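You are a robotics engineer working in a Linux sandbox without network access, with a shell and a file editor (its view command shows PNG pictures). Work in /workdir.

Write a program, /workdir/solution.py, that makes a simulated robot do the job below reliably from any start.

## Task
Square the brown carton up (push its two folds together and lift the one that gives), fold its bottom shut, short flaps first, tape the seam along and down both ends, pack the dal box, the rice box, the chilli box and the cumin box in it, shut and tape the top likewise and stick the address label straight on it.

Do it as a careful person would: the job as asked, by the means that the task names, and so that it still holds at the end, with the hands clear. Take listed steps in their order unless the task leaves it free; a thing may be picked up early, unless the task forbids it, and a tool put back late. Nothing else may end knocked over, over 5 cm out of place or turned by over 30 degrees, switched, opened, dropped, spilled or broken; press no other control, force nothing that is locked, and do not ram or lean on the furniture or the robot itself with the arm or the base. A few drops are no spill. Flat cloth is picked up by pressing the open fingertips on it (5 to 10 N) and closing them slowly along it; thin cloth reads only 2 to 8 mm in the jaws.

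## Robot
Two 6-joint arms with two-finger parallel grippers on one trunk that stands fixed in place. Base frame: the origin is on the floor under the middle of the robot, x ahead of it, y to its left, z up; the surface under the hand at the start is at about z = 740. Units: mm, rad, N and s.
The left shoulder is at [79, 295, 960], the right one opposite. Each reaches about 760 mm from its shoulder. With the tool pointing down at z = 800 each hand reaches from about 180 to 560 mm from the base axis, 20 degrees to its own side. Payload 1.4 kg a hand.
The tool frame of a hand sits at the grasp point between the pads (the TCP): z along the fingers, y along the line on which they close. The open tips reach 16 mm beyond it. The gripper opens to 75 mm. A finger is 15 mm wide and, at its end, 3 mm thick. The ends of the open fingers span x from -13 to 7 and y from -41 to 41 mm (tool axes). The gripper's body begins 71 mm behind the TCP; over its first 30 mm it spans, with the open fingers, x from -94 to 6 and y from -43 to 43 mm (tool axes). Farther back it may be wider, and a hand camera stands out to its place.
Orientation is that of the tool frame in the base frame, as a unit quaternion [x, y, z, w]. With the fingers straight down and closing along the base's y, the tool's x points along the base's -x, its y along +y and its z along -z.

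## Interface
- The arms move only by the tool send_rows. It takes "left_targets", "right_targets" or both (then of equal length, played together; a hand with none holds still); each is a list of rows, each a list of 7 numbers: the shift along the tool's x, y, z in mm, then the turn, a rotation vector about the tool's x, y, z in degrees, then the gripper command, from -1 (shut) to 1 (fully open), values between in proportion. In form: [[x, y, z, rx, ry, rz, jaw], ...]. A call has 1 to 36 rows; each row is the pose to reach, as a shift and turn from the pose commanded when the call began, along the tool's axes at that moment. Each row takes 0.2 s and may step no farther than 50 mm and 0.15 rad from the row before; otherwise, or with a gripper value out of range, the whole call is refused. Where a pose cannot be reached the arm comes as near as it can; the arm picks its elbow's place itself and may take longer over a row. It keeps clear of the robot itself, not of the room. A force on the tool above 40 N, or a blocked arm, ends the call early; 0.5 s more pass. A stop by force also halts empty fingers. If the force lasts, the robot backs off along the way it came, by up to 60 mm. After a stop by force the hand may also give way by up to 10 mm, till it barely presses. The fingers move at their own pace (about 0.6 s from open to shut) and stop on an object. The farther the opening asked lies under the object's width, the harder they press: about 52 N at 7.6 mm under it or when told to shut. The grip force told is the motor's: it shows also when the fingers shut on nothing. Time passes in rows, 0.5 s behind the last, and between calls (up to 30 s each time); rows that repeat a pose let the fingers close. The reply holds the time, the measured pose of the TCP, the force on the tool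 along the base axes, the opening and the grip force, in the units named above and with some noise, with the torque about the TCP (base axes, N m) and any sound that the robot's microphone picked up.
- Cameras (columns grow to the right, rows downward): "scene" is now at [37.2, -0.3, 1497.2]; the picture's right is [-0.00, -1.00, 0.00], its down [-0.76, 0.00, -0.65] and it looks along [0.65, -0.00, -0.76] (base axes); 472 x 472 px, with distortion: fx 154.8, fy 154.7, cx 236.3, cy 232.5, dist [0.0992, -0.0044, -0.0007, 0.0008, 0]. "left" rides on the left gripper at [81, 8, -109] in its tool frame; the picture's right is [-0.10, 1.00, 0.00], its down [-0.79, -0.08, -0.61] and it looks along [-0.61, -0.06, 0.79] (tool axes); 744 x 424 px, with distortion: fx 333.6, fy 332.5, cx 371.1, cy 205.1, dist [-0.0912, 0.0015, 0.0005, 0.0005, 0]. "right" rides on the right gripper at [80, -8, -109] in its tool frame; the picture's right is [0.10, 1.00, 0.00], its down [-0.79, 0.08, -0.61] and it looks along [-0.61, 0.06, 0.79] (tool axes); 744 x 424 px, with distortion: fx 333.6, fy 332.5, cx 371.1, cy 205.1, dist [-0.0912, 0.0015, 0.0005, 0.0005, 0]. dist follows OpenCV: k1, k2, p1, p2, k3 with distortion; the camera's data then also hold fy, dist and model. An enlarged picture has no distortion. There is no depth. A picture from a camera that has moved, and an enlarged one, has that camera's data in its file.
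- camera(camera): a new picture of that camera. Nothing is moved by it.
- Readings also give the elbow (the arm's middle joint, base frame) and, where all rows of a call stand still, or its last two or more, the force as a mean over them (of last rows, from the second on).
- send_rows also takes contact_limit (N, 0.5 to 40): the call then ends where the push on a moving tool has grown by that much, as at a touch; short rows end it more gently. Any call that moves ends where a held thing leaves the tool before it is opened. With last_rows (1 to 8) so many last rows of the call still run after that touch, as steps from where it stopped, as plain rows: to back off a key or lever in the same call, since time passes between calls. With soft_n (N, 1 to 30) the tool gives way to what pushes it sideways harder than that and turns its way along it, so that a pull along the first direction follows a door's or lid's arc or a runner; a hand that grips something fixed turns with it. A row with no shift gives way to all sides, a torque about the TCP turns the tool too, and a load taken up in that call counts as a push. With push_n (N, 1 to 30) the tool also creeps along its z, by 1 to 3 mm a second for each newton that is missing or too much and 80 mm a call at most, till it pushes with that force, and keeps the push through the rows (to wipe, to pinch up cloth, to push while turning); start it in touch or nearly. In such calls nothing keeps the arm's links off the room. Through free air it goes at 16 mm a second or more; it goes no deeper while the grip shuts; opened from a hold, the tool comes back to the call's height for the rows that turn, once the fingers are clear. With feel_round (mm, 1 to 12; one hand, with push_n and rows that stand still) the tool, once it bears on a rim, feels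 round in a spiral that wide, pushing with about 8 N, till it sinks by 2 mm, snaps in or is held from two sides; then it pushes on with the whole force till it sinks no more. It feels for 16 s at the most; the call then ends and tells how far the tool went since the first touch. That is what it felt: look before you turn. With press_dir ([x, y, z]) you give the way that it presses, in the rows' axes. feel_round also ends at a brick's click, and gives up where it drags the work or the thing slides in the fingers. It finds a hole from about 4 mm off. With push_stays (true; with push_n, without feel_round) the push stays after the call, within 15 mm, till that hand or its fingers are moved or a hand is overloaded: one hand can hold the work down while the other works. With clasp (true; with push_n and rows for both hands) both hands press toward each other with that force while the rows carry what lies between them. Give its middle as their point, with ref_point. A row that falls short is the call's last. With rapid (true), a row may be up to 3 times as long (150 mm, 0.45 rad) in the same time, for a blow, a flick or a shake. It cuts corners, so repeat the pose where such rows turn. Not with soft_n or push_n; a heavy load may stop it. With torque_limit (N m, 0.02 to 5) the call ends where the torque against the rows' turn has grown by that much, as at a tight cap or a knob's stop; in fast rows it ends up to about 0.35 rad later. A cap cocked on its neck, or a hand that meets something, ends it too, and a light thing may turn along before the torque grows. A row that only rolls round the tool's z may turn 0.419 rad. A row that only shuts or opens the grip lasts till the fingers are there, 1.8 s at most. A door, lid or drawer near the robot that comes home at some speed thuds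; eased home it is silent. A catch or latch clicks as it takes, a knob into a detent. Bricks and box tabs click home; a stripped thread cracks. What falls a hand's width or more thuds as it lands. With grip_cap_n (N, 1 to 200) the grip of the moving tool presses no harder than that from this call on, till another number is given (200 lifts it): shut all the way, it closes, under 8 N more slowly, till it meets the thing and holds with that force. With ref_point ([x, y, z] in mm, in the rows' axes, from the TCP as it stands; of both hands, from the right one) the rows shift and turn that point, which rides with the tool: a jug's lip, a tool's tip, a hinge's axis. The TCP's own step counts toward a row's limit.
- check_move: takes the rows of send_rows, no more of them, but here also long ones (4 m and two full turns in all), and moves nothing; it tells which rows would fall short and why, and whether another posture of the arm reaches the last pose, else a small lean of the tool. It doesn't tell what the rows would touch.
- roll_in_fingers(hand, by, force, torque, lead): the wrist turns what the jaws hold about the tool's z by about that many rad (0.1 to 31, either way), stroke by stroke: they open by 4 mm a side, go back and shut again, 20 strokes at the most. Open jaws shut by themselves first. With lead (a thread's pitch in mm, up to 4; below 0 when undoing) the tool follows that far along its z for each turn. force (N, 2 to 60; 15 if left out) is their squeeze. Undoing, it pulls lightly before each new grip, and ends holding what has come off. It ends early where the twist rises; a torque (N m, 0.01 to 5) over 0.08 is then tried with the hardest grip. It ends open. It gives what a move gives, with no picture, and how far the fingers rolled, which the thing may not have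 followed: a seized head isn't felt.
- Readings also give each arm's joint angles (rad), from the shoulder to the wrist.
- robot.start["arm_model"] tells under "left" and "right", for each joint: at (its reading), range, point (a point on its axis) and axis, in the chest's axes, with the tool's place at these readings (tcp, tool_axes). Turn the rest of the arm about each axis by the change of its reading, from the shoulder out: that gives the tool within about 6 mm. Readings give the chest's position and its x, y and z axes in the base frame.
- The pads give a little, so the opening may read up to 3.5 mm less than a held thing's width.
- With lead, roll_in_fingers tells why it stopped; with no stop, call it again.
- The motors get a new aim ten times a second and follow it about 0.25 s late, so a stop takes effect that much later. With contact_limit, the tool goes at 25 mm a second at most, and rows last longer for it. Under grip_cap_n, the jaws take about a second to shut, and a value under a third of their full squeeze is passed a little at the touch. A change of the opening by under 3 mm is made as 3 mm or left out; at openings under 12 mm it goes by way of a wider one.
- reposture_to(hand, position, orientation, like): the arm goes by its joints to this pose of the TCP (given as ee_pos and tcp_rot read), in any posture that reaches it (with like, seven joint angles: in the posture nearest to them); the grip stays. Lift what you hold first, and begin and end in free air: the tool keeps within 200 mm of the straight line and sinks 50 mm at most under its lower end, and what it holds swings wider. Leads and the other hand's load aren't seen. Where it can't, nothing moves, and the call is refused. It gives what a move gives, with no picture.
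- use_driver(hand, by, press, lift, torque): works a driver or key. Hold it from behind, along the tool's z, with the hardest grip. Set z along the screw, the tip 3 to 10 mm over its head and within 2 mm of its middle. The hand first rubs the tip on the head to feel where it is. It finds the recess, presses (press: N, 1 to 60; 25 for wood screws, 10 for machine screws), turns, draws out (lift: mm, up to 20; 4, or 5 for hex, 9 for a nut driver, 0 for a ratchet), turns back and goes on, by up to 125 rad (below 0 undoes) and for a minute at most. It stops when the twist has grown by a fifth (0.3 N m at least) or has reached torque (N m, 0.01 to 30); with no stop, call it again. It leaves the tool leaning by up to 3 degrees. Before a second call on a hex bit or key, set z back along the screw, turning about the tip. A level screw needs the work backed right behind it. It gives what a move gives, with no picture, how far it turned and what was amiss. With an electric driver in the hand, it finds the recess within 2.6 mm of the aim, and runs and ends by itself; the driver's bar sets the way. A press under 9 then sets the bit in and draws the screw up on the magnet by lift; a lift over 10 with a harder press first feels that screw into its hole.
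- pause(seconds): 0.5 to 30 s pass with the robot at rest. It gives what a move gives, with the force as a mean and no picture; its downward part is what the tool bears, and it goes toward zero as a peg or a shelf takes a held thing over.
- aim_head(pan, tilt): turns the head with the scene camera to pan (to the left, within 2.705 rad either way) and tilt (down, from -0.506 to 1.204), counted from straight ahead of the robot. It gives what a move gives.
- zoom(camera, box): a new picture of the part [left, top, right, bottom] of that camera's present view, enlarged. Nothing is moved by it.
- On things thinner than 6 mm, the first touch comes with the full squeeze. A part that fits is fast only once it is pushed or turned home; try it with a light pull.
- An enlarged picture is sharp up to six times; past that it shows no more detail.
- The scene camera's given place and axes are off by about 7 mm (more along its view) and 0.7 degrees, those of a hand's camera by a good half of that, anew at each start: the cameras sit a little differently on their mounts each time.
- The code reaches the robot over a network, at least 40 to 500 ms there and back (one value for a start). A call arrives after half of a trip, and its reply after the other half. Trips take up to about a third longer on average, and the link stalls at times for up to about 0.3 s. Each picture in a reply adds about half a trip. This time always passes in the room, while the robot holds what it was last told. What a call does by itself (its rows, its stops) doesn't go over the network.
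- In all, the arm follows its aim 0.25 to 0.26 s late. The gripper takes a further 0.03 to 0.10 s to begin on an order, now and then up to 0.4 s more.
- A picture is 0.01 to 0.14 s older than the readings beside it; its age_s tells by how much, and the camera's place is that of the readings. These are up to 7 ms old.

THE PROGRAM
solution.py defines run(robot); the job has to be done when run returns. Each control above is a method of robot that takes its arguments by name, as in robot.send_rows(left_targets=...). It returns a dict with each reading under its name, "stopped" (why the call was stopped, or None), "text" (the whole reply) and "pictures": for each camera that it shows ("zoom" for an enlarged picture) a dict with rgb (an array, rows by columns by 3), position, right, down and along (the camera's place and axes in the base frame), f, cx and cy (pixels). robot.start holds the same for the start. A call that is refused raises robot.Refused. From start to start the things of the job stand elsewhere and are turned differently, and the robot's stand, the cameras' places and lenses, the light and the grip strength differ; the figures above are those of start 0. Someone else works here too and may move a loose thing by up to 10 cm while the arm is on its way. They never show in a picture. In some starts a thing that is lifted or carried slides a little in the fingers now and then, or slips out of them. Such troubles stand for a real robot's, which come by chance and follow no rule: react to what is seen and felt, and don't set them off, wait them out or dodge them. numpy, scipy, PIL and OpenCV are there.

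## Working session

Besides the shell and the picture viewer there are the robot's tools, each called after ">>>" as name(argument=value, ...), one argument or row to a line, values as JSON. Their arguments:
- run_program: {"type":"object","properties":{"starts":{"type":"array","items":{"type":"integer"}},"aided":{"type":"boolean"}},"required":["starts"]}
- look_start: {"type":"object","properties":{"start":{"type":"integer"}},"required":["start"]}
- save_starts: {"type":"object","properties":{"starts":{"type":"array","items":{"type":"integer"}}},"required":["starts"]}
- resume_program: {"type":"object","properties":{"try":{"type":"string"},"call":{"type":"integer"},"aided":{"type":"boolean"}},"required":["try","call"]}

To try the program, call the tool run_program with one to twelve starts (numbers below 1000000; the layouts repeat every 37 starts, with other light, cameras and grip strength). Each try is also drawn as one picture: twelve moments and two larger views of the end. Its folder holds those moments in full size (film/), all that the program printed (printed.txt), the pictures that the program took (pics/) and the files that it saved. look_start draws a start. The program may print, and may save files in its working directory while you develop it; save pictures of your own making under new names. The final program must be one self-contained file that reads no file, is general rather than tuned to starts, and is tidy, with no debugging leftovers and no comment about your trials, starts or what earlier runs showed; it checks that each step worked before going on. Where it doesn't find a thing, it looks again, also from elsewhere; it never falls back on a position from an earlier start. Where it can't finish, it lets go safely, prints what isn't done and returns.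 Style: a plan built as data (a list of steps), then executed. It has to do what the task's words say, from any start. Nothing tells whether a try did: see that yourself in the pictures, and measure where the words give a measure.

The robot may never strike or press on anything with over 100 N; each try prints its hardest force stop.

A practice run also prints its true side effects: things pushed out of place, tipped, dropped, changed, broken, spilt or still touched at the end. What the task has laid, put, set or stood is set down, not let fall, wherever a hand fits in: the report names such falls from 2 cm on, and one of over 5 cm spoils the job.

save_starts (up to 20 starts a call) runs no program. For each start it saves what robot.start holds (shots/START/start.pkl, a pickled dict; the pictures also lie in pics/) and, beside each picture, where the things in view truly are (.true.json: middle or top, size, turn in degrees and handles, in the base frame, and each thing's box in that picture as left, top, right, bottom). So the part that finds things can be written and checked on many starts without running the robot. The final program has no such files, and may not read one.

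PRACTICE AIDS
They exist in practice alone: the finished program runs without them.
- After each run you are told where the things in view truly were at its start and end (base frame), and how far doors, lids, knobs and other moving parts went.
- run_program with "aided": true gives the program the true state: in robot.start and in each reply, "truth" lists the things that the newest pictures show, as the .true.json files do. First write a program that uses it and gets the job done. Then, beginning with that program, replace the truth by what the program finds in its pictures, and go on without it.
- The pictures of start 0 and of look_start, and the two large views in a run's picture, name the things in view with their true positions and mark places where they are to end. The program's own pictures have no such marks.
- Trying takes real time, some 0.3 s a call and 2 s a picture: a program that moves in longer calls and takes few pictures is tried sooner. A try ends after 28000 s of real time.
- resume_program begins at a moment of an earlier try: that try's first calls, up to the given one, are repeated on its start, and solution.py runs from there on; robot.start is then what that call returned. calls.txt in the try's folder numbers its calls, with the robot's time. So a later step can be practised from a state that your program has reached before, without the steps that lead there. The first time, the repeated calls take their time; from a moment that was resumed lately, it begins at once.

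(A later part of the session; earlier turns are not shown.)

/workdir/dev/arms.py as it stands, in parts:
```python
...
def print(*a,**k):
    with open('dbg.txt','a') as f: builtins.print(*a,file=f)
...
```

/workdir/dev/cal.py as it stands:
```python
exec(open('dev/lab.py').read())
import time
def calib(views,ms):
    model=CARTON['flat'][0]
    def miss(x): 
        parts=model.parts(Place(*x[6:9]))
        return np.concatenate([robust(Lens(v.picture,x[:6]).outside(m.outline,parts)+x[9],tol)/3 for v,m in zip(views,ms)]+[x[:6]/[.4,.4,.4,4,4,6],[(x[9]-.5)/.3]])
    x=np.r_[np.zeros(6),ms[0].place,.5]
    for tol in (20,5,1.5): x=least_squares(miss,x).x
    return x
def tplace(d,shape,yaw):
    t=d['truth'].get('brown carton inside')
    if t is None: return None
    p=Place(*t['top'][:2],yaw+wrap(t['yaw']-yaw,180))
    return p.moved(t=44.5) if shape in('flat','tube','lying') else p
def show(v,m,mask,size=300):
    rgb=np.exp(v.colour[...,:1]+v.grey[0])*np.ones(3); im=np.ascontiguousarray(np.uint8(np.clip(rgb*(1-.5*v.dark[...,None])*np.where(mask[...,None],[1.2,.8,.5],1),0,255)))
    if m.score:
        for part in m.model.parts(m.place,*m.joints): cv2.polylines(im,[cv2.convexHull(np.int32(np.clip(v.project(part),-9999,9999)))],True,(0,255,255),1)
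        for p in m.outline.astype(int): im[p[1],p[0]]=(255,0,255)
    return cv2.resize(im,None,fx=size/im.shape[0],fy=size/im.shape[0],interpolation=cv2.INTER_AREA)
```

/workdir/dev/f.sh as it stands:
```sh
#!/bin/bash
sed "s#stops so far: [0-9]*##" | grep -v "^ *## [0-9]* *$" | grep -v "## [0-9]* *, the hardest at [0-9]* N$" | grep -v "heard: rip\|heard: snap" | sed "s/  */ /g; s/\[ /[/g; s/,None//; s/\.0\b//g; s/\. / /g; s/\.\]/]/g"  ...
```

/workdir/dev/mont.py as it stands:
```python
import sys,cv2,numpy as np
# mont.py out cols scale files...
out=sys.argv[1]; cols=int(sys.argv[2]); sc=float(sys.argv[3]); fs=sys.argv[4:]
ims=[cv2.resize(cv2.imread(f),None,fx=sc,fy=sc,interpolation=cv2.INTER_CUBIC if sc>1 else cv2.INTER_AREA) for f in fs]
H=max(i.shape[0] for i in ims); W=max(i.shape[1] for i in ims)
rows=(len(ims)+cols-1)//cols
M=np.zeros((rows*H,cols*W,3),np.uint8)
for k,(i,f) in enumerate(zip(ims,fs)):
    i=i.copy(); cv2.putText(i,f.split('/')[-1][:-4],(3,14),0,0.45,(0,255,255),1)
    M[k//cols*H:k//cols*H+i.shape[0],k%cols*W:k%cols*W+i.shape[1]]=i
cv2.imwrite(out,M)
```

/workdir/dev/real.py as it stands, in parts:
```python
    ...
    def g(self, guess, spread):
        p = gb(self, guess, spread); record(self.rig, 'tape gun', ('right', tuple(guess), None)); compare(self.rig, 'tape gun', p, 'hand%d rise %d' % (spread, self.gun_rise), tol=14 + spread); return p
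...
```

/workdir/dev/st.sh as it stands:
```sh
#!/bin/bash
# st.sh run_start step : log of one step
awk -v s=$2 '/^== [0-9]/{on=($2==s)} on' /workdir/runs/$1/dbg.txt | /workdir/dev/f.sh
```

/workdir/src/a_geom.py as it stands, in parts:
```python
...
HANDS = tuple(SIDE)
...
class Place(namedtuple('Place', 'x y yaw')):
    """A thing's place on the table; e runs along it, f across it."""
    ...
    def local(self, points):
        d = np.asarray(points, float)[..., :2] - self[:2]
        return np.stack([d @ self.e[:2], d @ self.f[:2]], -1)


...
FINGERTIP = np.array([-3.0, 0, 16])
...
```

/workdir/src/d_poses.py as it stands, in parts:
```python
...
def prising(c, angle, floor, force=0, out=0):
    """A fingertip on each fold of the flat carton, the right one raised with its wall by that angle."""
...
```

>>> run_program(
  starts=[28,29,31,32,33,35,36,8,25,26],
  aided=true,
)

```text
start 28: the program ran to its end; ended at 2776 s after 1130 calls; force stops 0; side effects: none; picture: runs/098_start28/film.png
truly, at the start (base frame, mm): brown carton middle [398.0, -32.0, 742.0], turned -69.0 degrees; dal box middle [566.0, 255.0, 773.0], turned 0.0 degrees; brown carton inside top [356.0, -49.0, 828.0], turned -69.0 degrees; rice box middle [438.0, 192.0, 773.0], turned -130.0 degrees; chilli box middle [368.0, 325.0, 770.0], turned -134.0 degrees; cumin box middle [729.0, 222.0, 770.0], turned 135.0 degrees; address label middle [757.0, -367.0, 815.0], turned -93.0 degrees; brown carton front bottom flap middle [310.0, -66.0, 742.0], turned to 0.0 degrees (shut 90.0, open 0.0); brown carton left bottom flap middle [301.0, -32.0, 749.0], turned to 0.0 degrees (shut 90.0, open 0.0); brown carton back bottom flap middle [372.0, -225.0, 752.0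], turned to 0.0 degrees (shut 90.0, open 0.0); brown carton left wall middle [385.0, 0.0, 749.0], turned to 2.0 degrees (shut 90.0, open 0.0); brown carton back wall middle [460.0, -191.0, 752.0], turned to 178.0 degrees (shut 90.0, open 0.0); brown carton left top flap middle [469.0, 33.0, 749.0], turned to 0.0 degrees (shut 90.0, open 0.0); brown carton front top flap middle [485.0, 2.0, 742.0], turned to 0.0 degrees (shut 90.0, open 0.0); brown carton back top flap middle [547.0, -156.0, 752.0], turned to 0.0 degrees (shut 90.0, open 0.0)
truly, at the end (base frame, mm): brown carton middle [522.0, 28.0, 792.0], turned -91.0 degrees; cumin box middle [483.0, 93.0, 777.0], turned -92.0 degrees; address label middle [394.0, 37.0, 845.0], turned -1.0 degrees; red tape gun middle [512.0, -522.0, 767.0], turned -6.0 degrees
truly, parts that move: brown carton front bottom flap turns from 90 (shut) to 0 (open) degrees: 0 at the start, -1.5 to 90.4 on the way, 90 at the end; brown carton left bottom flap turns from 90 (shut) to 0 (open) degrees: 0 at the start, 0 to 150.4 on the way, 89.7 at the end; brown carton back bottom flap turns from 90 (shut) to 0 (open) degrees: 0 at the start, -1.5 to 90.4 on the way, 90 at the end; brown carton left wall turns from 90 (shut) to 0 (open) degrees: 2 at the start, 2 to 135 on the way, 87.7 at the end; brown carton back wall turns from 90 (shut) to 0 (open) degrees: 178 at the start, 45 to 178 on the way, 92.3 at the end; brown carton left top flap turns from 90 (shut) to 0 (open) degrees: 0 at the start, -0.1 to 103.6 on the way, 89.9 at the end; brown carton front top flap turns from 90 (shut) to 0 (open) degrees: 0 at the start, -9.4 to 90.3 on the way, 90.2 at the end; brown carton back top flap turns from 90 (shut) to 0 (open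) degrees: 0 at the start, -1.7 to 90.3 on the way, 90.2 at the end

start 29: the program ran to its end; ended at 1452 s after 682 calls; force stops 1, the hardest at 50 N; side effects: none; picture: runs/098_start29/film.png
truly, at the start (base frame, mm): brown carton middle [347.0, -82.0, 742.0], turned -78.0 degrees; dal box middle [283.0, 152.0, 773.0], turned 83.0 degrees; brown carton inside top [303.0, -91.0, 828.0], turned -78.0 degrees; rice box middle [444.0, 226.0, 773.0], turned 147.0 degrees; chilli box middle [585.0, -62.0, 770.0], turned 77.0 degrees; cumin box middle [563.0, 324.0, 770.0], turned -123.0 degrees; address label middle [674.0, -425.0, 815.0], turned -106.0 degrees; brown carton left bottom flap middle [252.0, -66.0, 749.0], turned to 0.0 degrees (shut 90.0, open 0.0); brown carton front bottom flap middle [255.0, -101.0, 742.0], turned to 0.0 degrees (shut 90.0, open 0.0); brown carton left wall middle [339.0, -47.0, 749.0], turned to 2.0 degrees (shut 90.0, open 0.0); brown carton back bottom flap middle [290.0, -267.0, 752.0], turned to 0.0 degrees (shut 90.0, open 0.0); brown carton back wall middle [382.0, -248.0, 752.0], turned to 178.0 degrees (shut 90.0, open 0.0); brown carton left top flap middle [427.0, -29.0, 749.0], turned to 0.0 degrees (shut 90.0, open 0.0); brown carton front top flap middle [439.0, -62.0, 742.0], turned to 0.0 degrees (shut 90.0, open 0.0); brown carton back top flap middle [474.0, -228.0, 752.0], turned to 0.0 degrees (shut 90.0, open 0.0)
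truly, at the end (base frame, mm): brown carton middle [356.0, -67.0, 792.0], turned 79.0 degrees; dal box middle [491.0, -35.0, 780.0], turned 76.0 degrees; cumin box middle [383.0, -137.0, 777.0], turned 80.0 degrees; address label middle [674.0, -425.0, 815.0], turned -106.0 degrees; red tape gun middle [328.0, -579.0, 769.0], turned -114.0 degrees
truly, parts that move: brown carton left bottom flap turns from 90 (shut) to 0 (open) degrees: 0 at the start, 0 to 150.7 on the way, 89.7 at the end; brown carton front bottom flap turns from 90 (shut) to 0 (open) degrees: 0 at the start, -0.9 to 90.4 on the way, 90 at the end; brown carton left wall turns from 90 (shut) to 0 (open) degrees: 2 at the start, 2 to 135 on the way, 87.7 at the end; brown carton back bottom flap turns from 90 (shut) to 0 (open) degrees: 0 at the start, -0.9 to 90.3 on the way, 90 at the end; brown carton back wall turns from 90 (shut) to 0 (open) degrees: 178 at the start, 45 to 178 on the way, 92.3 at the end; brown carton left top flap turns from 90 (shut) to 0 (open) degrees: 0 at the start, 0 to 102.5 on the way, 88.7 at the end; brown carton front top flap turns from 90 (shut) to 0 (open) degrees: 0 at the start, -1.6 to 90.3 on the way, 42.3 at the end; brown carton back top flap turns from 90 (shut) to 0 (open) degrees: 0 at the start, -2.7 to 38.1 on the way, 27.5 at the end

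start 31: the program ran to its end; ended at 1679 s after 666 calls; force stops 0; side effects: none; picture: runs/098_start31/film.png
truly, at the start (base frame, mm): dal box middle [346.0, 173.0, 773.0], turned 91.0 degrees; brown carton inside top [405.0, -38.0, 828.0], turned -95.0 degrees; rice box middle [376.0, 374.0, 773.0], turned 157.0 degrees; chilli box middle [417.0, 239.0, 770.0], turned -79.0 degrees; cumin box middle [457.0, 138.0, 770.0], turned 168.0 degrees; address label middle [637.0, -345.0, 815.0], turned -90.0 degrees; brown carton back bottom flap middle [341.0, -203.0, 752.0], turned to 0.0 degrees (shut 90.0, open 0.0); brown carton front bottom flap middle [356.0, -34.0, 742.0], turned to 0.0 degrees (shut 90.0, open 0.0); brown carton left bottom flap middle [363.0, 1.0, 749.0], turned to 0.0 degrees (shut 90.0, open 0.0); brown carton back wall middle [434.0, -212.0, 752.0], turned to 178.0 degrees (shut 90.0, open 0.0); brown carton left wall middle [453.0, -7.0, 749.0], turned to 2.0 degrees (shut 90.0, open 0.0); brown carton back top flap middle [528.0, -220.0, 752.0], turned to 0.0 degrees (shut 90.0, open 0.0); brown carton front top flap middle [543.0, -51.0, 742.0], turned to 0.0 degrees (shut 90.0, open 0.0); brown carton left top flap middle [543.0, -16.0, 749.0], turned to 0.0 degrees (shut 90.0, open 0.0); red tape gun middle [441.0, -461.0, 769.0], turned 10.0 degrees
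truly, at the end (base frame, mm): cumin box middle [478.0, 117.0, 777.0], turned 92.0 degrees; address label middle [398.0, 55.0, 845.0], turned 2.0 degrees; red tape gun middle [439.0, -456.0, 769.0], turned 12.0 degrees
truly, parts that move: brown carton back bottom flap turns from 90 (shut) to 0 (open) degrees: 0 at the start, -1.5 to 90.5 on the way, 90 at the end; brown carton front bottom flap turns from 90 (shut) to 0 (open) degrees: 0 at the start, -1.5 to 90.5 on the way, 90 at the end; brown carton left bottom flap turns from 90 (shut) to 0 (open) degrees: 0 at the start, 0 to 152.7 on the way, 89.7 at the end; brown carton back wall turns from 90 (shut) to 0 (open) degrees: 178 at the start, 45 to 178 on the way, 90 at the end; brown carton left wall turns from 90 (shut) to 0 (open) degrees: 2 at the start, 2 to 135 on the way, 90 at the end; brown carton back top flap turns from 90 (shut) to 0 (open) degrees: 0 at the start, -0.3 to 90.3 on the way, 90.2 at the end; brown carton front top flap turns from 90 (shut) to 0 (open) degrees: 0 at the start, -1.5 to 90.3 on the way, 90.2 at the end; brown carton left top flap turns from 90 (shut) to 0 (open) degrees: 0 at the start, -1.7 to 105.9 on the way, 89.9 at the end

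start 32: the program ran to its end; ended at 1491 s after 669 calls; force stops 0; side effects: none; picture: runs/098_start32/film.png
truly, at the start (base frame, mm): dal box middle [339.0, 149.0, 773.0], turned -78.0 degrees; brown carton inside top [437.0, -14.0, 828.0], turned -87.0 degrees; rice box middle [404.0, 367.0, 773.0], turned -136.0 degrees; chilli box middle [483.0, 205.0, 770.0], turned 82.0 degrees; cumin box middle [664.0, 206.0, 770.0], turned -175.0 degrees; address label middle [767.0, -411.0, 815.0], turned -70.0 degrees; brown carton back bottom flap middle [398.0, -187.0, 752.0], turned to 0.0 degrees (shut 90.0, open 0.0); brown carton front bottom flap middle [388.0, -17.0, 742.0], turned to 0.0 degrees (shut 90.0, open 0.0); brown carton left bottom flap middle [390.0, 18.0, 749.0], turned to 0.0 degrees (shut 90.0, open 0.0); brown carton back wall middle [492.0, -181.0, 752.0], turned to 178.0 degrees (shut 90.0, open 0.0); brown carton left wall middle [480.0, 24.0, 749.0], turned to 2.0 degrees (shut 90.0, open 0.0); brown carton back top flap middle [586.0, -175.0, 752.0], turned to 0.0 degrees (shut 90.0, open 0.0); brown carton front top flap middle [575.0, -6.0, 742.0], turned to 0.0 degrees (shut 90.0, open 0.0); brown carton left top flap middle [569.0, 29.0, 749.0], turned to 0.0 degrees (shut 90.0, open 0.0); red tape gun middle [536.0, -418.0, 769.0], turned 1.0 degrees
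truly, at the end (base frame, mm): cumin box middle [474.0, 100.0, 777.0], turned -93.0 degrees; address label middle [391.0, 30.0, 845.0], turned 0.0 degrees; red tape gun middle [545.0, -415.0, 769.0], turned 3.0 degrees
truly, parts that move: brown carton back bottom flap turns from 90 (shut) to 0 (open) degrees: 0 at the start, -1.5 to 90.4 on the way, 90 at the end; brown carton front bottom flap turns from 90 (shut) to 0 (open) degrees: 0 at the start, -1.5 to 90.5 on the way, 90 at the end; brown carton left bottom flap turns from 90 (shut) to 0 (open) degrees: 0 at the start, 0 to 150.3 on the way, 89.7 at the end; brown carton back wall turns from 90 (shut) to 0 (open) degrees: 178 at the start, 45 to 178 on the way, 90.9 at the end; brown carton left wall turns from 90 (shut) to 0 (open) degrees: 2 at the start, 2 to 135 on the way, 89.1 at the end; brown carton back top flap turns from 90 (shut) to 0 (open) degrees: 0 at the start, -3 to 90.3 on the way, 90.2 at the end; brown carton front top flap turns from 90 (shut) to 0 (open) degrees: 0 at the start, -1 to 90.3 on the way, 90.2 at the end; brown carton left top flap turns from 90 (shut) to 0 (open) degrees: 0 at the start, -0.2 to 107 on the way, 90 at the end

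start 33: the program ran to its end; ended at 1258 s after 419 calls; force stops 0; side effects: none; picture: runs/098_start33/film.png
truly, at the start (base frame, mm): dal box middle [494.0, 254.0, 773.0], turned 152.0 degrees; brown carton inside top [342.0, 68.0, 828.0], turned -88.0 degrees; rice box middle [387.0, 364.0, 773.0], turned 5.0 degrees; chilli box middle [367.0, 256.0, 770.0], turned -18.0 degrees; cumin box middle [630.0, 235.0, 770.0], turned 179.0 degrees; address label middle [587.0, -345.0, 815.0], turned -90.0 degrees; brown carton back bottom flap middle [298.0, -103.0, 752.0], turned to 0.0 degrees (shut 90.0, open 0.0); brown carton front bottom flap middle [293.0, 67.0, 742.0], turned to 0.0 degrees (shut 90.0, open 0.0); brown carton back wall middle [392.0, -100.0, 752.0], turned to 178.0 degrees (shut 90.0, open 0.0); brown carton left bottom flap middle [296.0, 102.0, 749.0], turned to 0.0 degrees (shut 90.0, open 0.0); brown carton left wall middle [385.0, 105.0, 749.0], turned to 2.0 degrees (shut 90.0, open 0.0); brown carton back top flap middle [485.0, -97.0, 752.0], turned to 0.0 degrees (shut 90.0, open 0.0); brown carton front top flap middle [480.0, 72.0, 742.0], turned to 0.0 degrees (shut 90.0, open 0.0); brown carton left top flap middle [475.0, 107.0, 749.0], turned to 0.0 degrees (shut 90.0, open 0.0)
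truly, at the end (base frame, mm): brown carton middle [445.0, 28.0, 742.0], turned -85.0 degrees; dal box middle [257.0, 445.0, 773.0], turned -92.0 degrees; brown carton inside top [400.0, 24.0, 828.0], turned -85.0 degrees; rice box middle [379.0, 440.0, 773.0], turned -2.0 degrees; chilli box middle [603.0, 349.0, 770.0], turned -91.0 degrees; cumin box middle [500.0, 441.0, 770.0], turned 179.0 degrees; address label middle [587.0, -345.0, 815.0], turned -90.0 degrees; red tape gun middle [391.0, -461.0, 769.0], turned 10.0 degrees
truly, parts that move: brown carton back bottom flap turns from 90 (shut) to 0 (open) degrees: 0 at the start, 0 to 0 on the way, 0 at the end; brown carton front bottom flap turns from 90 (shut) to 0 (open) degrees: 0 at the start, 0 to 0.1 on the way, 0 at the end; brown carton back wall turns from 90 (shut) to 0 (open) degrees: 178 at the start, 178 to 178 on the way, 178 at the end; brown carton left bottom flap turns from 90 (shut) to 0 (open) degrees: 0 at the start, 0 to 0 on the way, 0 at the end; brown carton left wall turns from 90 (shut) to 0 (open) degrees: 2 at the start, 2 to 2 on the way, 2 at the end; brown carton back top flap turns from 90 (shut) to 0 (open) degrees: 0 at the start, 0 to 0 on the way, 0 at the end; brown carton front top flap turns from 90 (shut) to 0 (open) degrees: 0 at the start, 0 to 0 on the way, 0 at the end; brown carton left top flap turns from 90 (shut) to 0 (open) degrees: 0 at the start, 0 to 0 on the way, 0 at the end

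start 35: the program ran to its end; ended at 1108 s after 435 calls; force stops 0; side effects: none; picture: runs/098_start35/film.png
truly, at the start (base frame, mm): brown carton middle [374.0, 56.0, 742.0], turned -90.0 degrees; dal box middle [282.0, 452.0, 773.0], turned -47.0 degrees; brown carton inside top [330.0, 56.0, 828.0], turned -90.0 degrees; rice box middle [350.0, 308.0, 773.0], turned -90.0 degrees; chilli box middle [430.0, 413.0, 770.0], turned 104.0 degrees; cumin box middle [258.0, 331.0, 770.0], turned 116.0 degrees; address label middle [587.0, -245.0, 815.0], turned -90.0 degrees; brown carton front bottom flap middle [281.0, 56.0, 742.0], turned to 0.0 degrees (shut 90.0, open 0.0); brown carton left bottom flap middle [285.0, 91.0, 749.0], turned to 0.0 degrees (shut 90.0, open 0.0); brown carton back bottom flap middle [280.0, -114.0, 752.0], turned to 0.0 degrees (shut 90.0, open 0.0); brown carton left wall middle [375.0, 91.0, 749.0], turned to 2.0 degrees (shut 90.0, open 0.0); brown carton back wall middle [373.0, -114.0, 752.0], turned to 178.0 degrees (shut 90.0, open 0.0); brown carton left top flap middle [464.0, 90.0, 749.0], turned to 0.0 degrees (shut 90.0, open 0.0); brown carton front top flap middle [468.0, 55.0, 742.0], turned to 0.0 degrees (shut 90.0, open 0.0); brown carton back top flap middle [467.0, -115.0, 752.0], turned to 0.0 degrees (shut 90.0, open 0.0); red tape gun middle [391.0, -361.0, 769.0], turned 10.0 degrees
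truly, at the end (base frame, mm): brown carton middle [437.0, 92.0, 742.0], turned -83.0 degrees; dal box middle [287.0, 458.0, 773.0], turned 0.0 degrees; brown carton inside top [392.0, 86.0, 828.0], turned -83.0 degrees; rice box middle [407.0, 540.0, 773.0], turned 0.0 degrees; chilli box middle [449.0, 459.0, 770.0], turned -180.0 degrees; cumin box middle [289.0, 542.0, 770.0], turned -180.0 degrees; address label middle [587.0, -245.0, 815.0], turned -90.0 degrees; red tape gun middle [348.0, -460.0, 769.0], turned 29.0 degrees
truly, parts that move: brown carton front bottom flap turns from 90 (shut) to 0 (open) degrees: 0 at the start, 0 to 0.2 on the way, 0.1 at the end; brown carton left bottom flap turns from 90 (shut) to 0 (open) degrees: 0 at the start, 0 to 0.2 on the way, 0.2 at the end; brown carton back bottom flap turns from 90 (shut) to 0 (open) degrees: 0 at the start, 0 to 0 on the way, 0 at the end; brown carton left wall turns from 90 (shut) to 0 (open) degrees: 2 at the start, 2 to 2 on the way, 2 at the end; brown carton back wall turns from 90 (shut) to 0 (open) degrees: 178 at the start, 178 to 178 on the way, 178 at the end; brown carton left top flap turns from 90 (shut) to 0 (open) degrees: 0 at the start, 0 to 0.2 on the way, 0.2 at the end; brown carton front top flap turns from 90 (shut) to 0 (open) degrees: 0 at the start, 0 to 0 on the way, 0 at the end; brown carton back top flap turns from 90 (shut) to 0 (open) degrees: 0 at the start, -0.4 to 0 on the way, -0.3 at the end

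start 36: the program ran to its end; ended at 1810 s after 678 calls; force stops 1, the hardest at 40 N; side effects: none; picture: runs/098_start36/film.png
truly, at the start (base frame, mm): dal box middle [386.0, 355.0, 773.0], turned -48.0 degrees; brown carton inside top [416.0, -67.0, 828.0], turned -84.0 degrees; rice box middle [427.0, 160.0, 773.0], turned -114.0 degrees; chilli box middle [658.0, 104.0, 770.0], turned -149.0 degrees; cumin box middle [540.0, 279.0, 770.0], turned 45.0 degrees; address label middle [710.0, -424.0, 815.0], turned -95.0 degrees; brown carton front bottom flap middle [367.0, -72.0, 742.0], turned to 0.0 degrees (shut 90.0, open 0.0); brown carton left bottom flap middle [367.0, -37.0, 749.0], turned to 0.0 degrees (shut 90.0, open 0.0); brown carton back bottom flap middle [385.0, -241.0, 752.0], turned to 0.0 degrees (shut 90.0, open 0.0); brown carton left wall middle [457.0, -27.0, 749.0], turned to 2.0 degrees (shut 90.0, open 0.0); brown carton back wall middle [479.0, -231.0, 752.0], turned to 178.0 degrees (shut 90.0, open 0.0); brown carton left top flap middle [546.0, -18.0, 749.0], turned to 0.0 degrees (shut 90.0, open 0.0); brown carton front top flap middle [554.0, -52.0, 742.0], turned to 0.0 degrees (shut 90.0, open 0.0); brown carton back top flap middle [572.0, -221.0, 752.0], turned to 0.0 degrees (shut 90.0, open 0.0)
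truly, at the end (base frame, mm): cumin box middle [486.0, 93.0, 777.0], turned -89.0 degrees; address label middle [399.0, 32.0, 845.0], turned -1.0 degrees; red tape gun middle [502.0, -476.0, 769.0], turned -9.0 degrees
truly, parts that move: brown carton front bottom flap turns from 90 (shut) to 0 (open) degrees: 0 at the start, -1.5 to 90.3 on the way, 90 at the end; brown carton left bottom flap turns from 90 (shut) to 0 (open) degrees: 0 at the start, 0 to 149.9 on the way, 89.7 at the end; brown carton back bottom flap turns from 90 (shut) to 0 (open) degrees: 0 at the start, -1.5 to 90.4 on the way, 90 at the end; brown carton left wall turns from 90 (shut) to 0 (open) degrees: 2 at the start, 2 to 135 on the way, 88.1 at the end; brown carton back wall turns from 90 (shut) to 0 (open) degrees: 178 at the start, 45 to 178 on the way, 91.9 at the end; brown carton left top flap turns from 90 (shut) to 0 (open) degrees: 0 at the start, 0 to 110.8 on the way, 89.9 at the end; brown carton front top flap turns from 90 (shut) to 0 (open) degrees: 0 at the start, -4.2 to 90.3 on the way, 90.2 at the end; brown carton back top flap turns from 90 (shut) to 0 (open) degrees: 0 at the start, -3.1 to 90.3 on the way, 90.2 at the end

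start 8: the program ran to its end; ended at 1118 s after 480 calls; force stops 0; side effects: none; picture: runs/098_start8/film.png
truly, at the start (base frame, mm): dal box middle [301.0, 288.0, 773.0], turned 130.0 degrees; brown carton inside top [387.0, -68.0, 828.0], turned -110.0 degrees; rice box middle [463.0, 294.0, 773.0], turned 166.0 degrees; chilli box middle [427.0, 196.0, 770.0], turned -178.0 degrees; cumin box middle [611.0, 290.0, 770.0], turned 94.0 degrees; address label middle [668.0, -422.0, 815.0], turned -106.0 degrees; brown carton front bottom flap middle [340.0, -51.0, 742.0], turned to 0.0 degrees (shut 90.0, open 0.0); brown carton left bottom flap middle [356.0, -20.0, 749.0], turned to 0.0 degrees (shut 90.0, open 0.0); brown carton back bottom flap middle [283.0, -211.0, 752.0], turned to 0.0 degrees (shut 90.0, open 0.0); brown carton left wall middle [441.0, -50.0, 749.0], turned to 2.0 degrees (shut 90.0, open 0.0); brown carton back wall middle [372.0, -243.0, 752.0], turned to 178.0 degrees (shut 90.0, open 0.0); brown carton left top flap middle [525.0, -80.0, 749.0], turned to 0.0 degrees (shut 90.0, open 0.0); brown carton front top flap middle [517.0, -115.0, 742.0], turned to 0.0 degrees (shut 90.0, open 0.0); brown carton back top flap middle [460.0, -275.0, 752.0], turned to 0.0 degrees (shut 90.0, open 0.0)
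truly, at the end (base frame, mm): brown carton middle [500.0, 25.0, 876.0], turned 93.0 degrees; dal box middle [324.0, 421.0, 773.0], turned -179.0 degrees; brown carton inside top [413.0, 21.0, 921.0], turned 93.0 degrees; rice box middle [463.0, 424.0, 773.0], turned -180.0 degrees; chilli box middle [567.0, 409.0, 770.0], turned 84.0 degrees; cumin box middle [611.0, 290.0, 770.0], turned 95.0 degrees; address label middle [668.0, -422.0, 815.0], turned -106.0 degrees; red tape gun middle [391.0, -515.0, 769.0], turned -114.0 degrees
truly, parts that move: brown carton front bottom flap turns from 90 (shut) to 0 (open) degrees: 0 at the start, 0 to 90.3 on the way, 90.3 at the end; brown carton left bottom flap turns from 90 (shut) to 0 (open) degrees: 0 at the start, -0.4 to 150.2 on the way, 91.2 at the end; brown carton back bottom flap turns from 90 (shut) to 0 (open) degrees: 0 at the start, 0 to 90.4 on the way, 90.3 at the end; brown carton left wall turns from 90 (shut) to 0 (open) degrees: 2 at the start, 2 to 135 on the way, 87.7 at the end; brown carton back wall turns from 90 (shut) to 0 (open) degrees: 178 at the start, 45 to 178 on the way, 92.3 at the end; brown carton left top flap turns from 90 (shut) to 0 (open) degrees: 0 at the start, 0 to 0 on the way, -0 at the end; brown carton front top flap turns from 90 (shut) to 0 (open) degrees: 0 at the start, -0.2 to 4.6 on the way, 0.3 at the end; brown carton back top flap turns from 90 (shut) to 0 (open) degrees: 0 at the start, 0 to 3.5 on the way, 0.8 at the end

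start 25: the program ran to its end; ended at 651 s after 276 calls; force stops 1, the hardest at 40 N; side effects: none; picture: runs/098_start25/film.png
truly, at the start (base frame, mm): brown carton middle [438.0, -41.0, 742.0], turned -81.0 degrees; dal box middle [375.0, 174.0, 773.0], turned -19.0 degrees; brown carton inside top [394.0, -48.0, 828.0], turned -81.0 degrees; rice box middle [448.0, 335.0, 773.0], turned 40.0 degrees; chilli box middle [571.0, 164.0, 770.0], turned 79.0 degrees; cumin box middle [575.0, 357.0, 770.0], turned -51.0 degrees; address label middle [759.0, -388.0, 815.0], turned -89.0 degrees; brown carton left bottom flap middle [344.0, -20.0, 749.0], turned to 0.0 degrees (shut 90.0, open 0.0); brown carton front bottom flap middle [346.0, -56.0, 742.0], turned to 0.0 degrees (shut 90.0, open 0.0); brown carton left wall middle [433.0, -6.0, 749.0], turned to 2.0 degrees (shut 90.0, open 0.0); brown carton back bottom flap middle [373.0, -223.0, 752.0], turned to 0.0 degrees (shut 90.0, open 0.0); brown carton back wall middle [465.0, -208.0, 752.0], turned to 178.0 degrees (shut 90.0, open 0.0); brown carton left top flap middle [521.0, 9.0, 749.0], turned to 0.0 degrees (shut 90.0, open 0.0); brown carton front top flap middle [531.0, -26.0, 742.0], turned to 0.0 degrees (shut 90.0, open 0.0); brown carton back top flap middle [558.0, -193.0, 752.0], turned to 0.0 degrees (shut 90.0, open 0.0)
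truly, at the end (base frame, mm): brown carton middle [233.0, 138.0, 876.0], turned -57.0 degrees; dal box middle [670.0, 240.0, 773.0], turned 90.0 degrees; brown carton inside top [305.0, 185.0, 921.0], turned -57.0 degrees; rice box middle [504.0, 418.0, 773.0], turned 1.0 degrees; chilli box middle [601.0, 357.0, 770.0], turned -91.0 degrees; cumin box middle [371.0, 372.0, 770.0], turned 177.0 degrees; address label middle [759.0, -388.0, 815.0], turned -89.0 degrees; red tape gun middle [377.0, -504.0, 769.0], turned -104.0 degrees; brown carton left bottom flap middle [245.0, 277.0, 966.0], turned to 1.4 degrees (shut 90.0, open 0.0); brown carton left wall middle [245.0, 278.0, 876.0], turned to 82.4 degrees (shut 90.0, open 0.0); brown carton back bottom flap middle [389.0, 213.0, 970.0], turned to -0.1 degrees (shut 90.0, open 0.0); brown carton left top flap middle [245.0, 278.0, 787.0], turned to -0.0 degrees (shut 90.0, open 0.0); brown carton back wall middle [389.0, 213.0, 876.0], turned to 97.6 degrees (shut 90.0, open 0.0); brown carton front bottom flap middle [232.0, 138.0, 970.0], turned to -0.8 degrees (shut 90.0, open 0.0)
truly, parts that move: brown carton left bottom flap turns from 90 (shut) to 0 (open) degrees: 0 at the start, 0 to 4.1 on the way, 1.4 at the end; brown carton front bottom flap turns from 90 (shut) to 0 (open) degrees: 0 at the start, -0.8 to 0.3 on the way, -0.8 at the end; brown carton left wall turns from 90 (shut) to 0 (open) degrees: 2 at the start, 2 to 135 on the way, 82.4 at the end; brown carton back bottom flap turns from 90 (shut) to 0 (open) degrees: 0 at the start, -0.1 to 0 on the way, -0.1 at the end; brown carton back wall turns from 90 (shut) to 0 (open) degrees: 178 at the start, 45 to 178 on the way, 97.6 at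 the end; brown carton left top flap turns from 90 (shut) to 0 (open) degrees: 0 at the start, 0 to 0.3 on the way, -0 at the end; brown carton front top flap turns from 90 (shut) to 0 (open) degrees: 0 at the start, -0.3 to 0.1 on the way, -0.1 at the end; brown carton back top flap turns from 90 (shut) to 0 (open) degrees: 0 at the start, 0 to 1.5 on the way, 0.6 at the end

start 26: the program ran to its end; ended at 1579 s after 696 calls; force stops 2, the hardest at 43 N; side effects: none; picture: runs/098_start26/film.png
truly, at the start (base frame, mm): brown carton middle [352.0, 103.0, 742.0], turned -82.0 degrees; dal box middle [282.0, 501.0, 773.0], turned -117.0 degrees; brown carton inside top [308.0, 96.0, 828.0], turned -82.0 degrees; rice box middle [425.0, 438.0, 773.0], turned 58.0 degrees; chilli box middle [336.0, 292.0, 770.0], turned -137.0 degrees; cumin box middle [556.0, 479.0, 770.0], turned 89.0 degrees; address label middle [601.0, -256.0, 815.0], turned -82.0 degrees; brown carton front bottom flap middle [259.0, 90.0, 742.0], turned to 0.0 degrees (shut 90.0, open 0.0); brown carton left bottom flap middle [258.0, 125.0, 749.0], turned to 0.0 degrees (shut 90.0, open 0.0); brown carton back bottom flap middle [283.0, -79.0, 752.0], turned to 0.0 degrees (shut 90.0, open 0.0); brown carton left wall middle [347.0, 137.0, 749.0], turned to 2.0 degrees (shut 90.0, open 0.0); brown carton back wall middle [376.0, -66.0, 752.0], turned to 178.0 degrees (shut 90.0, open 0.0); brown carton front top flap middle [445.0, 115.0, 742.0], turned to 0.0 degrees (shut 90.0, open 0.0); brown carton left top flap middle [436.0, 150.0, 749.0], turned to 0.0 degrees (shut 90.0, open 0.0); brown carton back top flap middle [469.0, -53.0, 752.0],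 turned to 0.0 degrees (shut 90.0, open 0.0); red tape gun middle [375.0, -252.0, 769.0], turned 8.0 degrees
truly, at the end (base frame, mm): brown carton middle [311.0, 25.0, 792.0], turned 90.0 degrees; dal box middle [430.0, 82.0, 780.0], turned 98.0 degrees; chilli box middle [446.0, -46.0, 777.0], turned 100.0 degrees; cumin box middle [360.0, -47.0, 777.0], turned -90.0 degrees; address label middle [601.0, -256.0, 815.0], turned -82.0 degrees; red tape gun middle [340.0, -463.0, 769.0], turned 32.0 degrees
truly, parts that move: brown carton front bottom flap turns from 90 (shut) to 0 (open) degrees: 0 at the start, 0 to 90.6 on the way, 90 at the end; brown carton left bottom flap turns from 90 (shut) to 0 (open) degrees: 0 at the start, 0 to 149.1 on the way, 89.7 at the end; brown carton back bottom flap turns from 90 (shut) to 0 (open) degrees: 0 at the start, -68.1 to 90.4 on the way, 90 at the end; brown carton left wall turns from 90 (shut) to 0 (open) degrees: 2 at the start, 2 to 135 on the way, 89.2 at the end; brown carton back wall turns from 90 (shut) to 0 (open) degrees: 178 at the start, 45 to 178 on the way, 90.8 at the end; brown carton front top flap turns from 90 (shut) to 0 (open) degrees: 0 at the start, -10.5 to 44.2 on the way, 16.1 at the end; brown carton left top flap turns from 90 (shut) to 0 (open) degrees: 0 at the start, -0.2 to 103.3 on the way, 83.7 at the end; brown carton back top flap turns from 90 (shut) to 0 (open) degrees: 0 at the start, -0.5 to 3.7 on the way, -0.1 at the end
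```

```bash
cd /workdir; python3 dev/sum.py 098 420
```

```text
8 -> 10 2:mv-cartonx2 2:nogive 4:?cartonx3 4:shear-15 5:?carton 8:mv-carton 9:mv-carton 10:STOP@815 10:T:(right hand): the arm was blockedx3 10:syncx6 10:mv-tapex2 10:STOP@950 10:STOP@1088
25 -> 4 0:?dal 1:slipL@105 1:mv-rice 1:?dal 2:?carton 4:?cartonx10 4:shear-27 4:shear-17 4:reachx17 4:syncx6 4:srchx4 4:mv-cartonx7 4:shear27 4:T:the hands have missed the ends of the carton 4:shear-8 4:STOP@627 4:T:stopped in row 32 (right hand): the arm was b 4:STOP@628 4:T:(right hand): the force on the tool passed it
26 -> 18 7:mv-cartonx3 7:STOP@499 7:T:(right hand): the force on the tool passed it 7:syncx2 7:?cartonx4 12:?carton 13:leant@1039 18:mv-carton 18:T:the hand has dragged the carton along 18:srchx7 18:T:cannot find the carton 18:STOP@1559 18:T:stopped in row 14 (right hand): the force on  18:sync
28 -> END 4:?carton 5:?carton 7:STOP@529 7:sync 7:mv-tapex2 10:mv-tapex2 10:slipR@739 10:?tape 10:sync 13:leant@1180 16:?cuminx3 19:mv-cartonx2 19:mv-tapex3 22:STOP@2140 22:T:(right hand): the arm was blockedx2 22:syncx5 22:STOP@2328 22:reach 22:?carton 22:mv-tape 25:?tape
29 -> 18 3:?tapex4 3:mv-tape 7:?tapex2 10:?tapex8 10:bare [-106 110] 10:mv-carton 10:bare [-86 110] 10:?carton 10:bare [-110 110] 18:STOP@1410 18:T:stopped in row 25 (right hand): the force on  18:sync 18:srchx8 18:T:cannot find the cartonx2
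31 -> END 1:mv-rice 4:?carton 5:?carton 13:leant@877 13:leant@878 15:?carton 15:srchx2 16:srch 20:mv-carton
32 -> END 0:?dal 2:?carton 4:?cartonx3 5:?carton 8:mv-carton 13:leant@794 16:?cumin 20:mv-carton
33 -> 2 2:T:the folds did not givex3 2:mv-cartonx4
35 -> 2 2:?tape 2:T:the folds did not givex3 2:mv-carton 2:sync
36 -> END 1:?chillix2 1:slipL@65 4:?carton 4:shear-10 14:?ricex2 16:?cumin 18:STOP@1150 18:T:stopped in row 21 (left hand): the force on t 18:syncx2 18:?carton 18:mv-carton 19:mv-carton 20:mv-carton
```

```bash
cd /workdir; f() { W=150 dev/f.sh < runs/098_start$1/dbg.txt | grep -B$3 -m$2 -E '## .*stopped in row' | tail -$(($3+1)) | sed -E 's/l tip[^|]*\| r tip/r/'; echo --; }; f 8 1 5; f 28 1 4; f 28 2 4; f 26 1 5; awk '$2>806 && $2<817' runs/098_start8/calls.txt | cut -c1-50 | tr '\n' ';'
```

```text
--
top t=514 r[455 -123 1140] e[3 1 29] F[0 -2 2] g22 i:([449,18,921],-94) ftf:3.9
 roller true [-110 -11] 941 err [-3 8 1]
mid t=520 r[469 14 1142] e[2 -4 30] F[0 -3 5] g22 i:([449,18,921],-94) ftf:3.9
 roller true [22 -5] 941 err [-2 5 -1]
 ## 529 heard: thud stopped in row 13 (right hand): the held thing left the to
--
== 9 hold the flaps of the bottom down call 302 t=685
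held t=699 l tip[448 81 931] e[54 -36 96] F[-1 -1 20] g70 i:([447,25,921],90)
== 10 tape the other end and half of the bottom call 306 t=700
 moved tape gun [386 -452 251] [422 -456 247]
 ## 739 stopped in row 1 (right hand): the held thing left the tool; the comma
--
 feel 0 116
 feel 0 119
 feel 0 142
feel t=495 r[424 42 1071] e[-5 12 64] F[-6 -4 11] g22 i:([426,40,921],-97) lw:87.7 lbf:106.1 rbf:93
 roller true [95 -132] 931 err [-133 -12 23]
 ## 499 stopped in row 4 (right hand): the force on the tool passed its limit 
--
340 807.0 s send_rows;341 808.8 s send_rows;342 809.9 s send_rows;343 811.6 s send_rows;344 814.6 s send_rows;345 816.1 s send_rows;
```

```bash
cd /workdir; g() { awk -v a=$2 -v b=$3 '{ if (match($0,/t=[0-9]+/)) t=substr($0,RSTART+2,RLENGTH-2)+0; else if (match($0,/## [0-9]+/)) t=substr($0,RSTART+3,RLENGTH-3)+0; if (t>=a && t<=b) print }' runs/098_start$1/dbg.txt | sed -E 's/l tip[^|]*\| r tip/r/' | W=${W:-125} dev/f.sh | tr '\n' ';'; echo; echo --; }; declare -f g | sed 's/098_start/${RUN:-098}_start/' > dev/g.sh; g 8 700 816; g 26 400 499; g 28 2080 2141
```

```text
lag [-1 0 1] t=706 r[419 -97 907] e[3 -13 -6] F[-2 -5 0] g0 i:([370,19,921],93) lw:87.8 rbf:93;== 9 hold the flaps of the bottom down call 303 t=714; moved carton [419 25 91] [372 22 93];shoved t=726 l tip[329 20 852] e[-3 0 0] F[-1 0 0] g0 i:([413,20,921],93) lw:87.8 rbf:92.9;held t=748 l tip[411 80 924] e[58 -34 86] F[-1 -1 19] g70 i:([413,20,921],93) rbf:92.9;== 10 tape the other end and half of the bottom call 313 t=749; feel 2 15; feel 2 -1;touch t=788 r[441 -47 1164] e[-1 1 -9] F[-2 -1 -3] g22 i:([413,20,921],93) rbf:92.9; roller true [-65 11] 941 err [10 -21 -23]; feel 1 -14; feel 1 -5;side t=797 r[542 -18 1123] e[3 1 -27] F[3 1 -3] g22 i:([409,20,921],93) rbf:92.9 btf:3.4; roller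 true [-41 115] 897 err [10 -19 -26]; feel 0 21; feel 0 3;feel t=810 r[426 -112 1119] e[3 -24 -54] F[0 -4 -4] g22 i:([412,20,921],93) rbf:92.9; roller true [-133 -6] 892 err [10 -25 -27];wall t=812 r[427 -108 1097] e[7 -38 -63] F[1 -7 -4] g22 i:([413,20,921],93) rbf:92.9; roller true [-132 -5] 870 err [11 -29 -27];>> Trouble: a move ended early: stopped in row 9 (right hand): the arm was blocked; the commanded pose is now the measured on; !! resync right [22 16 -28]; !! resync left [-11 -3 12];
--
held t=402 r[437 29 957] e[32 29 97] F[-5 -3 18] g0 i:([430,40,921],-98) fbf:65.4 bbf:65.5 ftf:3.3;shut t=409 l tip[396 97 930] e[46 -30 87] F[1 3 23] g71 i:([418,40,921],-97) lw:87.7 lbf:92.8 fbf:71.9 bbf:52.7 ftf:9.5; feel 2 -11; feel 2 -1;touch t=442 r[435 -35 1137] e[1 3 -7] F[0 1 -1] g22 i:([441,37,920],-97) lw:87.7 lbf:97 bbf:48.1 ftf:-4; roller true [-41 -11] 942 err [8 7 5]; feel 1 12; feel 1 22; feel 1 -9; feel 1 -10; feel 1 -4;side t=465 r[567 -32 1093] e[4 -3 -29] F[1 0 -4] g22 i:([427,39,921],-97) lw:87.7 lbf:106.4 rbf:94 bbf:-24.7 ftf:4.6; roller true [-26 22] 927 err [-100 18 34]; feel 0 70; feel 0 93; feel 0 116; feel 0 119; feel 0 142;feel t=495 r[424 42 1071] e[-5 12 64] F[-6 -4 11] g22 i:([426,40,921],-97) lw:87.7 lbf:106.1 rbf:93.9 bbf:-24.7 ftf:5; roller true [95 -132] 931 err [-133 -12 23]; ## 499 stopped in row 4 (right hand): the force on the tool passed its limit ;>> Trouble: a move ended early: stopped in row 4 (right hand): the force on the tool passed its limit at 40 N (the readings a; !! resync right [10 2 -16]; !! resync left [-4 -6 17]; ?eye carton bottom 0.95 [54 -17 89 89 -0 -2] [502 40 114] err [-7 8 0]; moved carton [423 35 83] [502 40 114]; ?eye carton bottom 0.95 [64 -13 89 89 -0 -4] [505 41 114] err [-8 11 -0];
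--
side t=2088 r[540 -152 952] e[2 -8 -20] F[3 1 -2] g22 i:([436,29,748],-91) lw:87.7; roller true [-26 125] 818 err [43 0 9]; feel 0 0;feel t=2101 r[429 -262 942] e[-4 -20 -47] F[0 -4 -4] g22 i:([436,29,748],-91) lw:87.7; roller true [-141 6] 805 err [43 -2 4];top t=2114 r[419 -115 989] e[10 10 51] F[0 -1 4] g22 i:([436,29,748],-91) lw:87.7; roller true [9 9] 858 err [45 2 15];mid t=2119 r[416 -242 988] e[9 7 40] F[1 2 2] g22 i:([436,29,748],-91) lw:87.7; roller true [-115 4] 858 err [42 5 14];wall t=2132 r[444 -227 953] e[1 1 12] F[0 -1 3] g22 i:([436,29,748],-91) lw:87.7; roller true [-75 5] 857 err [42 7 12]; ## 2140 stopped in row 5 (right hand): the arm was blocked; the commanded pose;>> Trouble: a move ended early: stopped in row 5 (right hand): the arm was blocked; the commanded pose is now the measured on;
--
```

```bash
cd /workdir
grep -E '^(long|far|held|shut) t=(3[0-9][0-9]|40)' runs/098_start26/dbg.txt | W=190 dev/f.sh; echo; for s in 33 35; do grep -E '^(p32|raised|== spot)' runs/098_start$s/dbg.txt | W=150 dev/f.sh | head -7 | sed -E 's/ g0//g; s/ t=[0-9]+//'; done; grep -h '^p32' runs/098_start{31,32,26}/dbg.txt | W=150 dev/f.sh| sed -E 's/ g0//g; s/ t=[0-9]+//'
```

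```text
shut t=304 l tip[407 93 932] e[52 -35 87] F[0 1 19] g70 i:([400,25,921],-102) ftf:3.7
far t=391 l tip[320 6 915] e[1 0 1] F[0 0 0] g0 | r tip[440 29 965] e[36 28 105] F[0 -3 19] g0 i:([429,40,921],-98) fbf:57.6 bbf:59.4 ftf:3.7
held t=402 l tip[407 98 937] e[57 -30 94] F[6 5 24] g71 | r tip[437 29 957] e[32 29 97] F[-5 -3 18] g0 i:([430,40,921],-98) fbf:65.4 bbf:65.5 ftf:3.3
shut t=409 l tip[396 97 930] e[46 -30 87] F[1 3 23] g71 i:([418,40,921],-97) lw:87.7 lbf:92.8 fbf:71.9 bbf:52.7 ftf:9.5

== spot [448 41 93] flat [447 66 93] park [380 -460 -127]
raised -5 i:([342,68,828],-88)
p32 24 l tip[409 149 759] e[0 -2 1] F[-1 0 1] | r tip[430 -156 852] e[-1 1 -3] F[0 0 1] i:([381,39,828],-83)
raised -3 i:([381,39,828],-83)
p32 25 l tip[417 137 760] e[0 -1 2] F[-1 0 0] | r tip[443 -165 854] e[-1 1 -2] F[0 0 -1] i:([391,27,828],-83)
raised -4 i:([391,27,828],-83)
p32 25 l tip[423 135 758] e[0 -2 1] F[0 0 1] | r tip[443 -167 858] e[-2 1 -3] F[0 1 -1] i:([394,26,828],-83)
== spot [448 41 93] flat [443 126 93] park [300 -500 32]
raised -4 i:([330,56,828],-90)
p32 23 l tip[411 197 752] e[0 -1 2] F[0 -2 0] | r tip[432 -108 853] e[-1 1 -2] F[0 0 -1] i:([386,92,828],-83)
raised -3 i:([386,92,828],-83)
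p32 22 l tip[413 193 752] e[0 -1 2] F[-2 -1 0] | r tip[438 -112 853] e[-1 0 -3] F[0 1 0] i:([391,88,828],-83)
raised -4 i:([391,88,828],-83)
p32 21 l tip[417 193 752] e[0 -1 2] F[0 0 0] | r tip[441 -111 858] e[-1 1 -2] F[2 0 0] i:([392,88,828],-83)
p32 15 l tip[433 170 747] e[11 35 -12] F[-2 12 2] | r tip[459 -211 831] e[14 -40 -11] F[0 -12 5] i:([397,48,828],-87) lw:30.8
p32 13 l tip[448 182 742] e[17 37 -11] F[0 10 2] | r tip[449 -202 828] e[10 -39 -15] F[0 -12 3] i:([400,66,829],-90) lw:28.7
p32 13 l tip[391 193 740] e[14 31 -12] F[-1 12 2] | r tip[412 -190 828] e[15 -34 -13] F[1 -12 4] i:([349,71,828],-87) lw:29.7
```

```bash
cd /workdir; grep -n "ZONE =\|SHAPE =\|^def patch" -A1 src/bb_table.py | cut -c1-170; cat > /tmp/t1.py <<'E'
exec(open('dev/cal.py').read())
c=Place(0,0,90)
for a,out in ((0,17),(2,0),(32,0)):
    for h,g in prising(c,a,dict.fromkeys(HANDS,740),0,out).items():
        if h=='right': print(a,[(np.r_[c.local(g.p+g.R@v),(g.p+g.R@v)[2]]).round().astype(int).tolist() for v in (FINGERTIP,(-94,43,-71),(-94,-43,-71),(80,-8,-109))])
E
python3 /tmp/t1.py; python3 dev/mont.py v/a.png 3 0.8 runs/098_start33/film/0[357]*.png; ls runs/098_start33/film | tr '\n' ' '; grep -E '^(p32|==)' runs/098_start33/dbg.txt | grep -o 't=[0-9]*' | tr '\n' ' '
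```

```text
5:def patch(s0, s1, t0, t1):
6-    """Points (s, t) that cover a rectangle."""
--
48:GUN_SHAPE = np.vstack([patch(-98, 20, -15, 15), patch(45, 150, -79, 26), patch(180, 208, 20, 45)])
49:FLAT_SHAPE = patch(-290, 120, -136, 136)
50:PRISING_ZONE = patch(-415, 285, -140, 95)
51:WORK_ZONE = np.vstack([patch(-380, 352, -120, 90), patch(-150, 150, -175, 175)])
52-POINT = np.zeros((1, 2))
0 [[-307, 0, 740], [-333, 70, 850], [-403, 70, 799], [-375, -108, 820]]
2 [[-290, 0, 746], [-316, 70, 856], [-386, 70, 805], [-358, -108, 826]]
32 [[-266, 0, 830], [-306, 73, 934], [-368, 73, 875], [-346, -105, 902]]
00_0s.png 01_31s.png 02_66s.png 03_125s.png 04_197s.png 05_317s.png 06_443s.png 07_616s.png 08_771s.png 09_958s.png 10_1122s.png 11_1258s.png t=0 t=57 t=184 t=220 t=280 t=339 t=399 t=459 t=519 t=578 t=638 t=697 t=758 t=817 t=877 t=936 t=996 t=1056 t=1116 t=1176 t=1235 
```

```bash
cd /workdir
for s in 29 36 26; do W=175 dev/st.sh 098_start$s 18 | grep -v "^ *search\|near 10" | head -6 | sed -E 's/ g0//g; s/ \(the readings.*//'; done; W=175 dev/st.sh 098_start26 17 | tail -3 | sed -E 's/ g0//g; s/l tip[^|]*\| //'
```

```text
== 18 fold the long flaps of the top call 624 t=1367
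near 40 t=1376 l tip[412 -5 904] e[-6 -18 18] F[-5 0 4] | r tip[464 34 815] e[74 41 90] F[2 -5 18] i:([445,-32,748],79) ltf:102.5 rtf:106.9 ftf:37.5
drawn t=1384 l tip[412 -8 908] e[-3 -15 16] F[-3 1 3] | r tip[441 -178 949] e[1 2 -2] F[1 0 0] i:([451,-41,748],76) lw:87.8 rtf:81.7 ftf:30.7
long t=1400 l tip[423 -63 846] e[54 -52 68] F[0 -1 12] | r tip[555 -77 888] e[13 -5 0] F[4 -2 1] i:([450,-88,748],78) btf:3
 ## 1410 stopped in row 25 (right hand): the force on the tool passed its limit
>> Trouble: a move ended early: stopped in row 25 (right hand): the force on the tool passed its limit at 50 N
== 18 fold the long flaps of the top call 430 t=1118
near 40 t=1129 l tip[401 39 902] e[-6 -21 16] F[-4 -1 3] | r tip[450 92 819] e[65 50 101] F[4 -3 20] i:([443,20,748],90) ltf:104 rtf:106.9 ftf:41.5
drawn t=1136 l tip[405 38 906] e[0 -14 15] F[-2 1 2] | r tip[464 -125 948] e[-1 2 -2] F[4 0 -1] i:([459,8,748],83) ltf:87.6 rtf:81.6 ftf:27.2
 ## 1150 stopped in row 21 (left hand): the force on the tool passed its limit 
>> Trouble: a move ended early: stopped in row 21 (left hand): the force on the tool passed its limit at 40 N
 !! resync right [8 -7 -2]
== 18 fold the long flaps of the top call 548 t=1247
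near 40 t=1258 l tip[376 70 892] e[0 -1 6] F[-7 6 6] | r tip[412 99 819] e[60 47 99] F[4 -6 19] i:([433,29,748],120) ltf:99 rtf:106.9
drawn t=1265 l tip[373 64 891] e[-1 1 0] F[-2 2 1] | r tip[435 -112 948] e[1 1 -2] F[1 1 0] i:([424,-17,748],111) ltf:60 rtf:63.9
 moved carton [411 34 90] [426 -16 111]
>> Trouble: the hand has dragged the carton along
lag [6 -7 9] t=1296 l tip[417 165 808] e[3 29 -14] F[-1 7 0] | r tip[390 -79 797] e[6 -33 -23] F[0 -7 -1] i:([385,42,748],88) ltf:60 rtf:63.9
between t=1233 r tip[430 43 861] e[3 4 11] F[-1 0 1] i:([408,33,748],91) ltf:73 rtf:106.5
slid t=1236 r tip[429 101 855] e[4 -3 4] F[-2 -2 2] i:([408,33,748],91) ltf:80 rtf:106.5
bridge t=1243 r tip[423 103 819] e[52 52 97] F[-1 -4 18] i:([408,33,748],91) ltf:100.3 rtf:106.9
```

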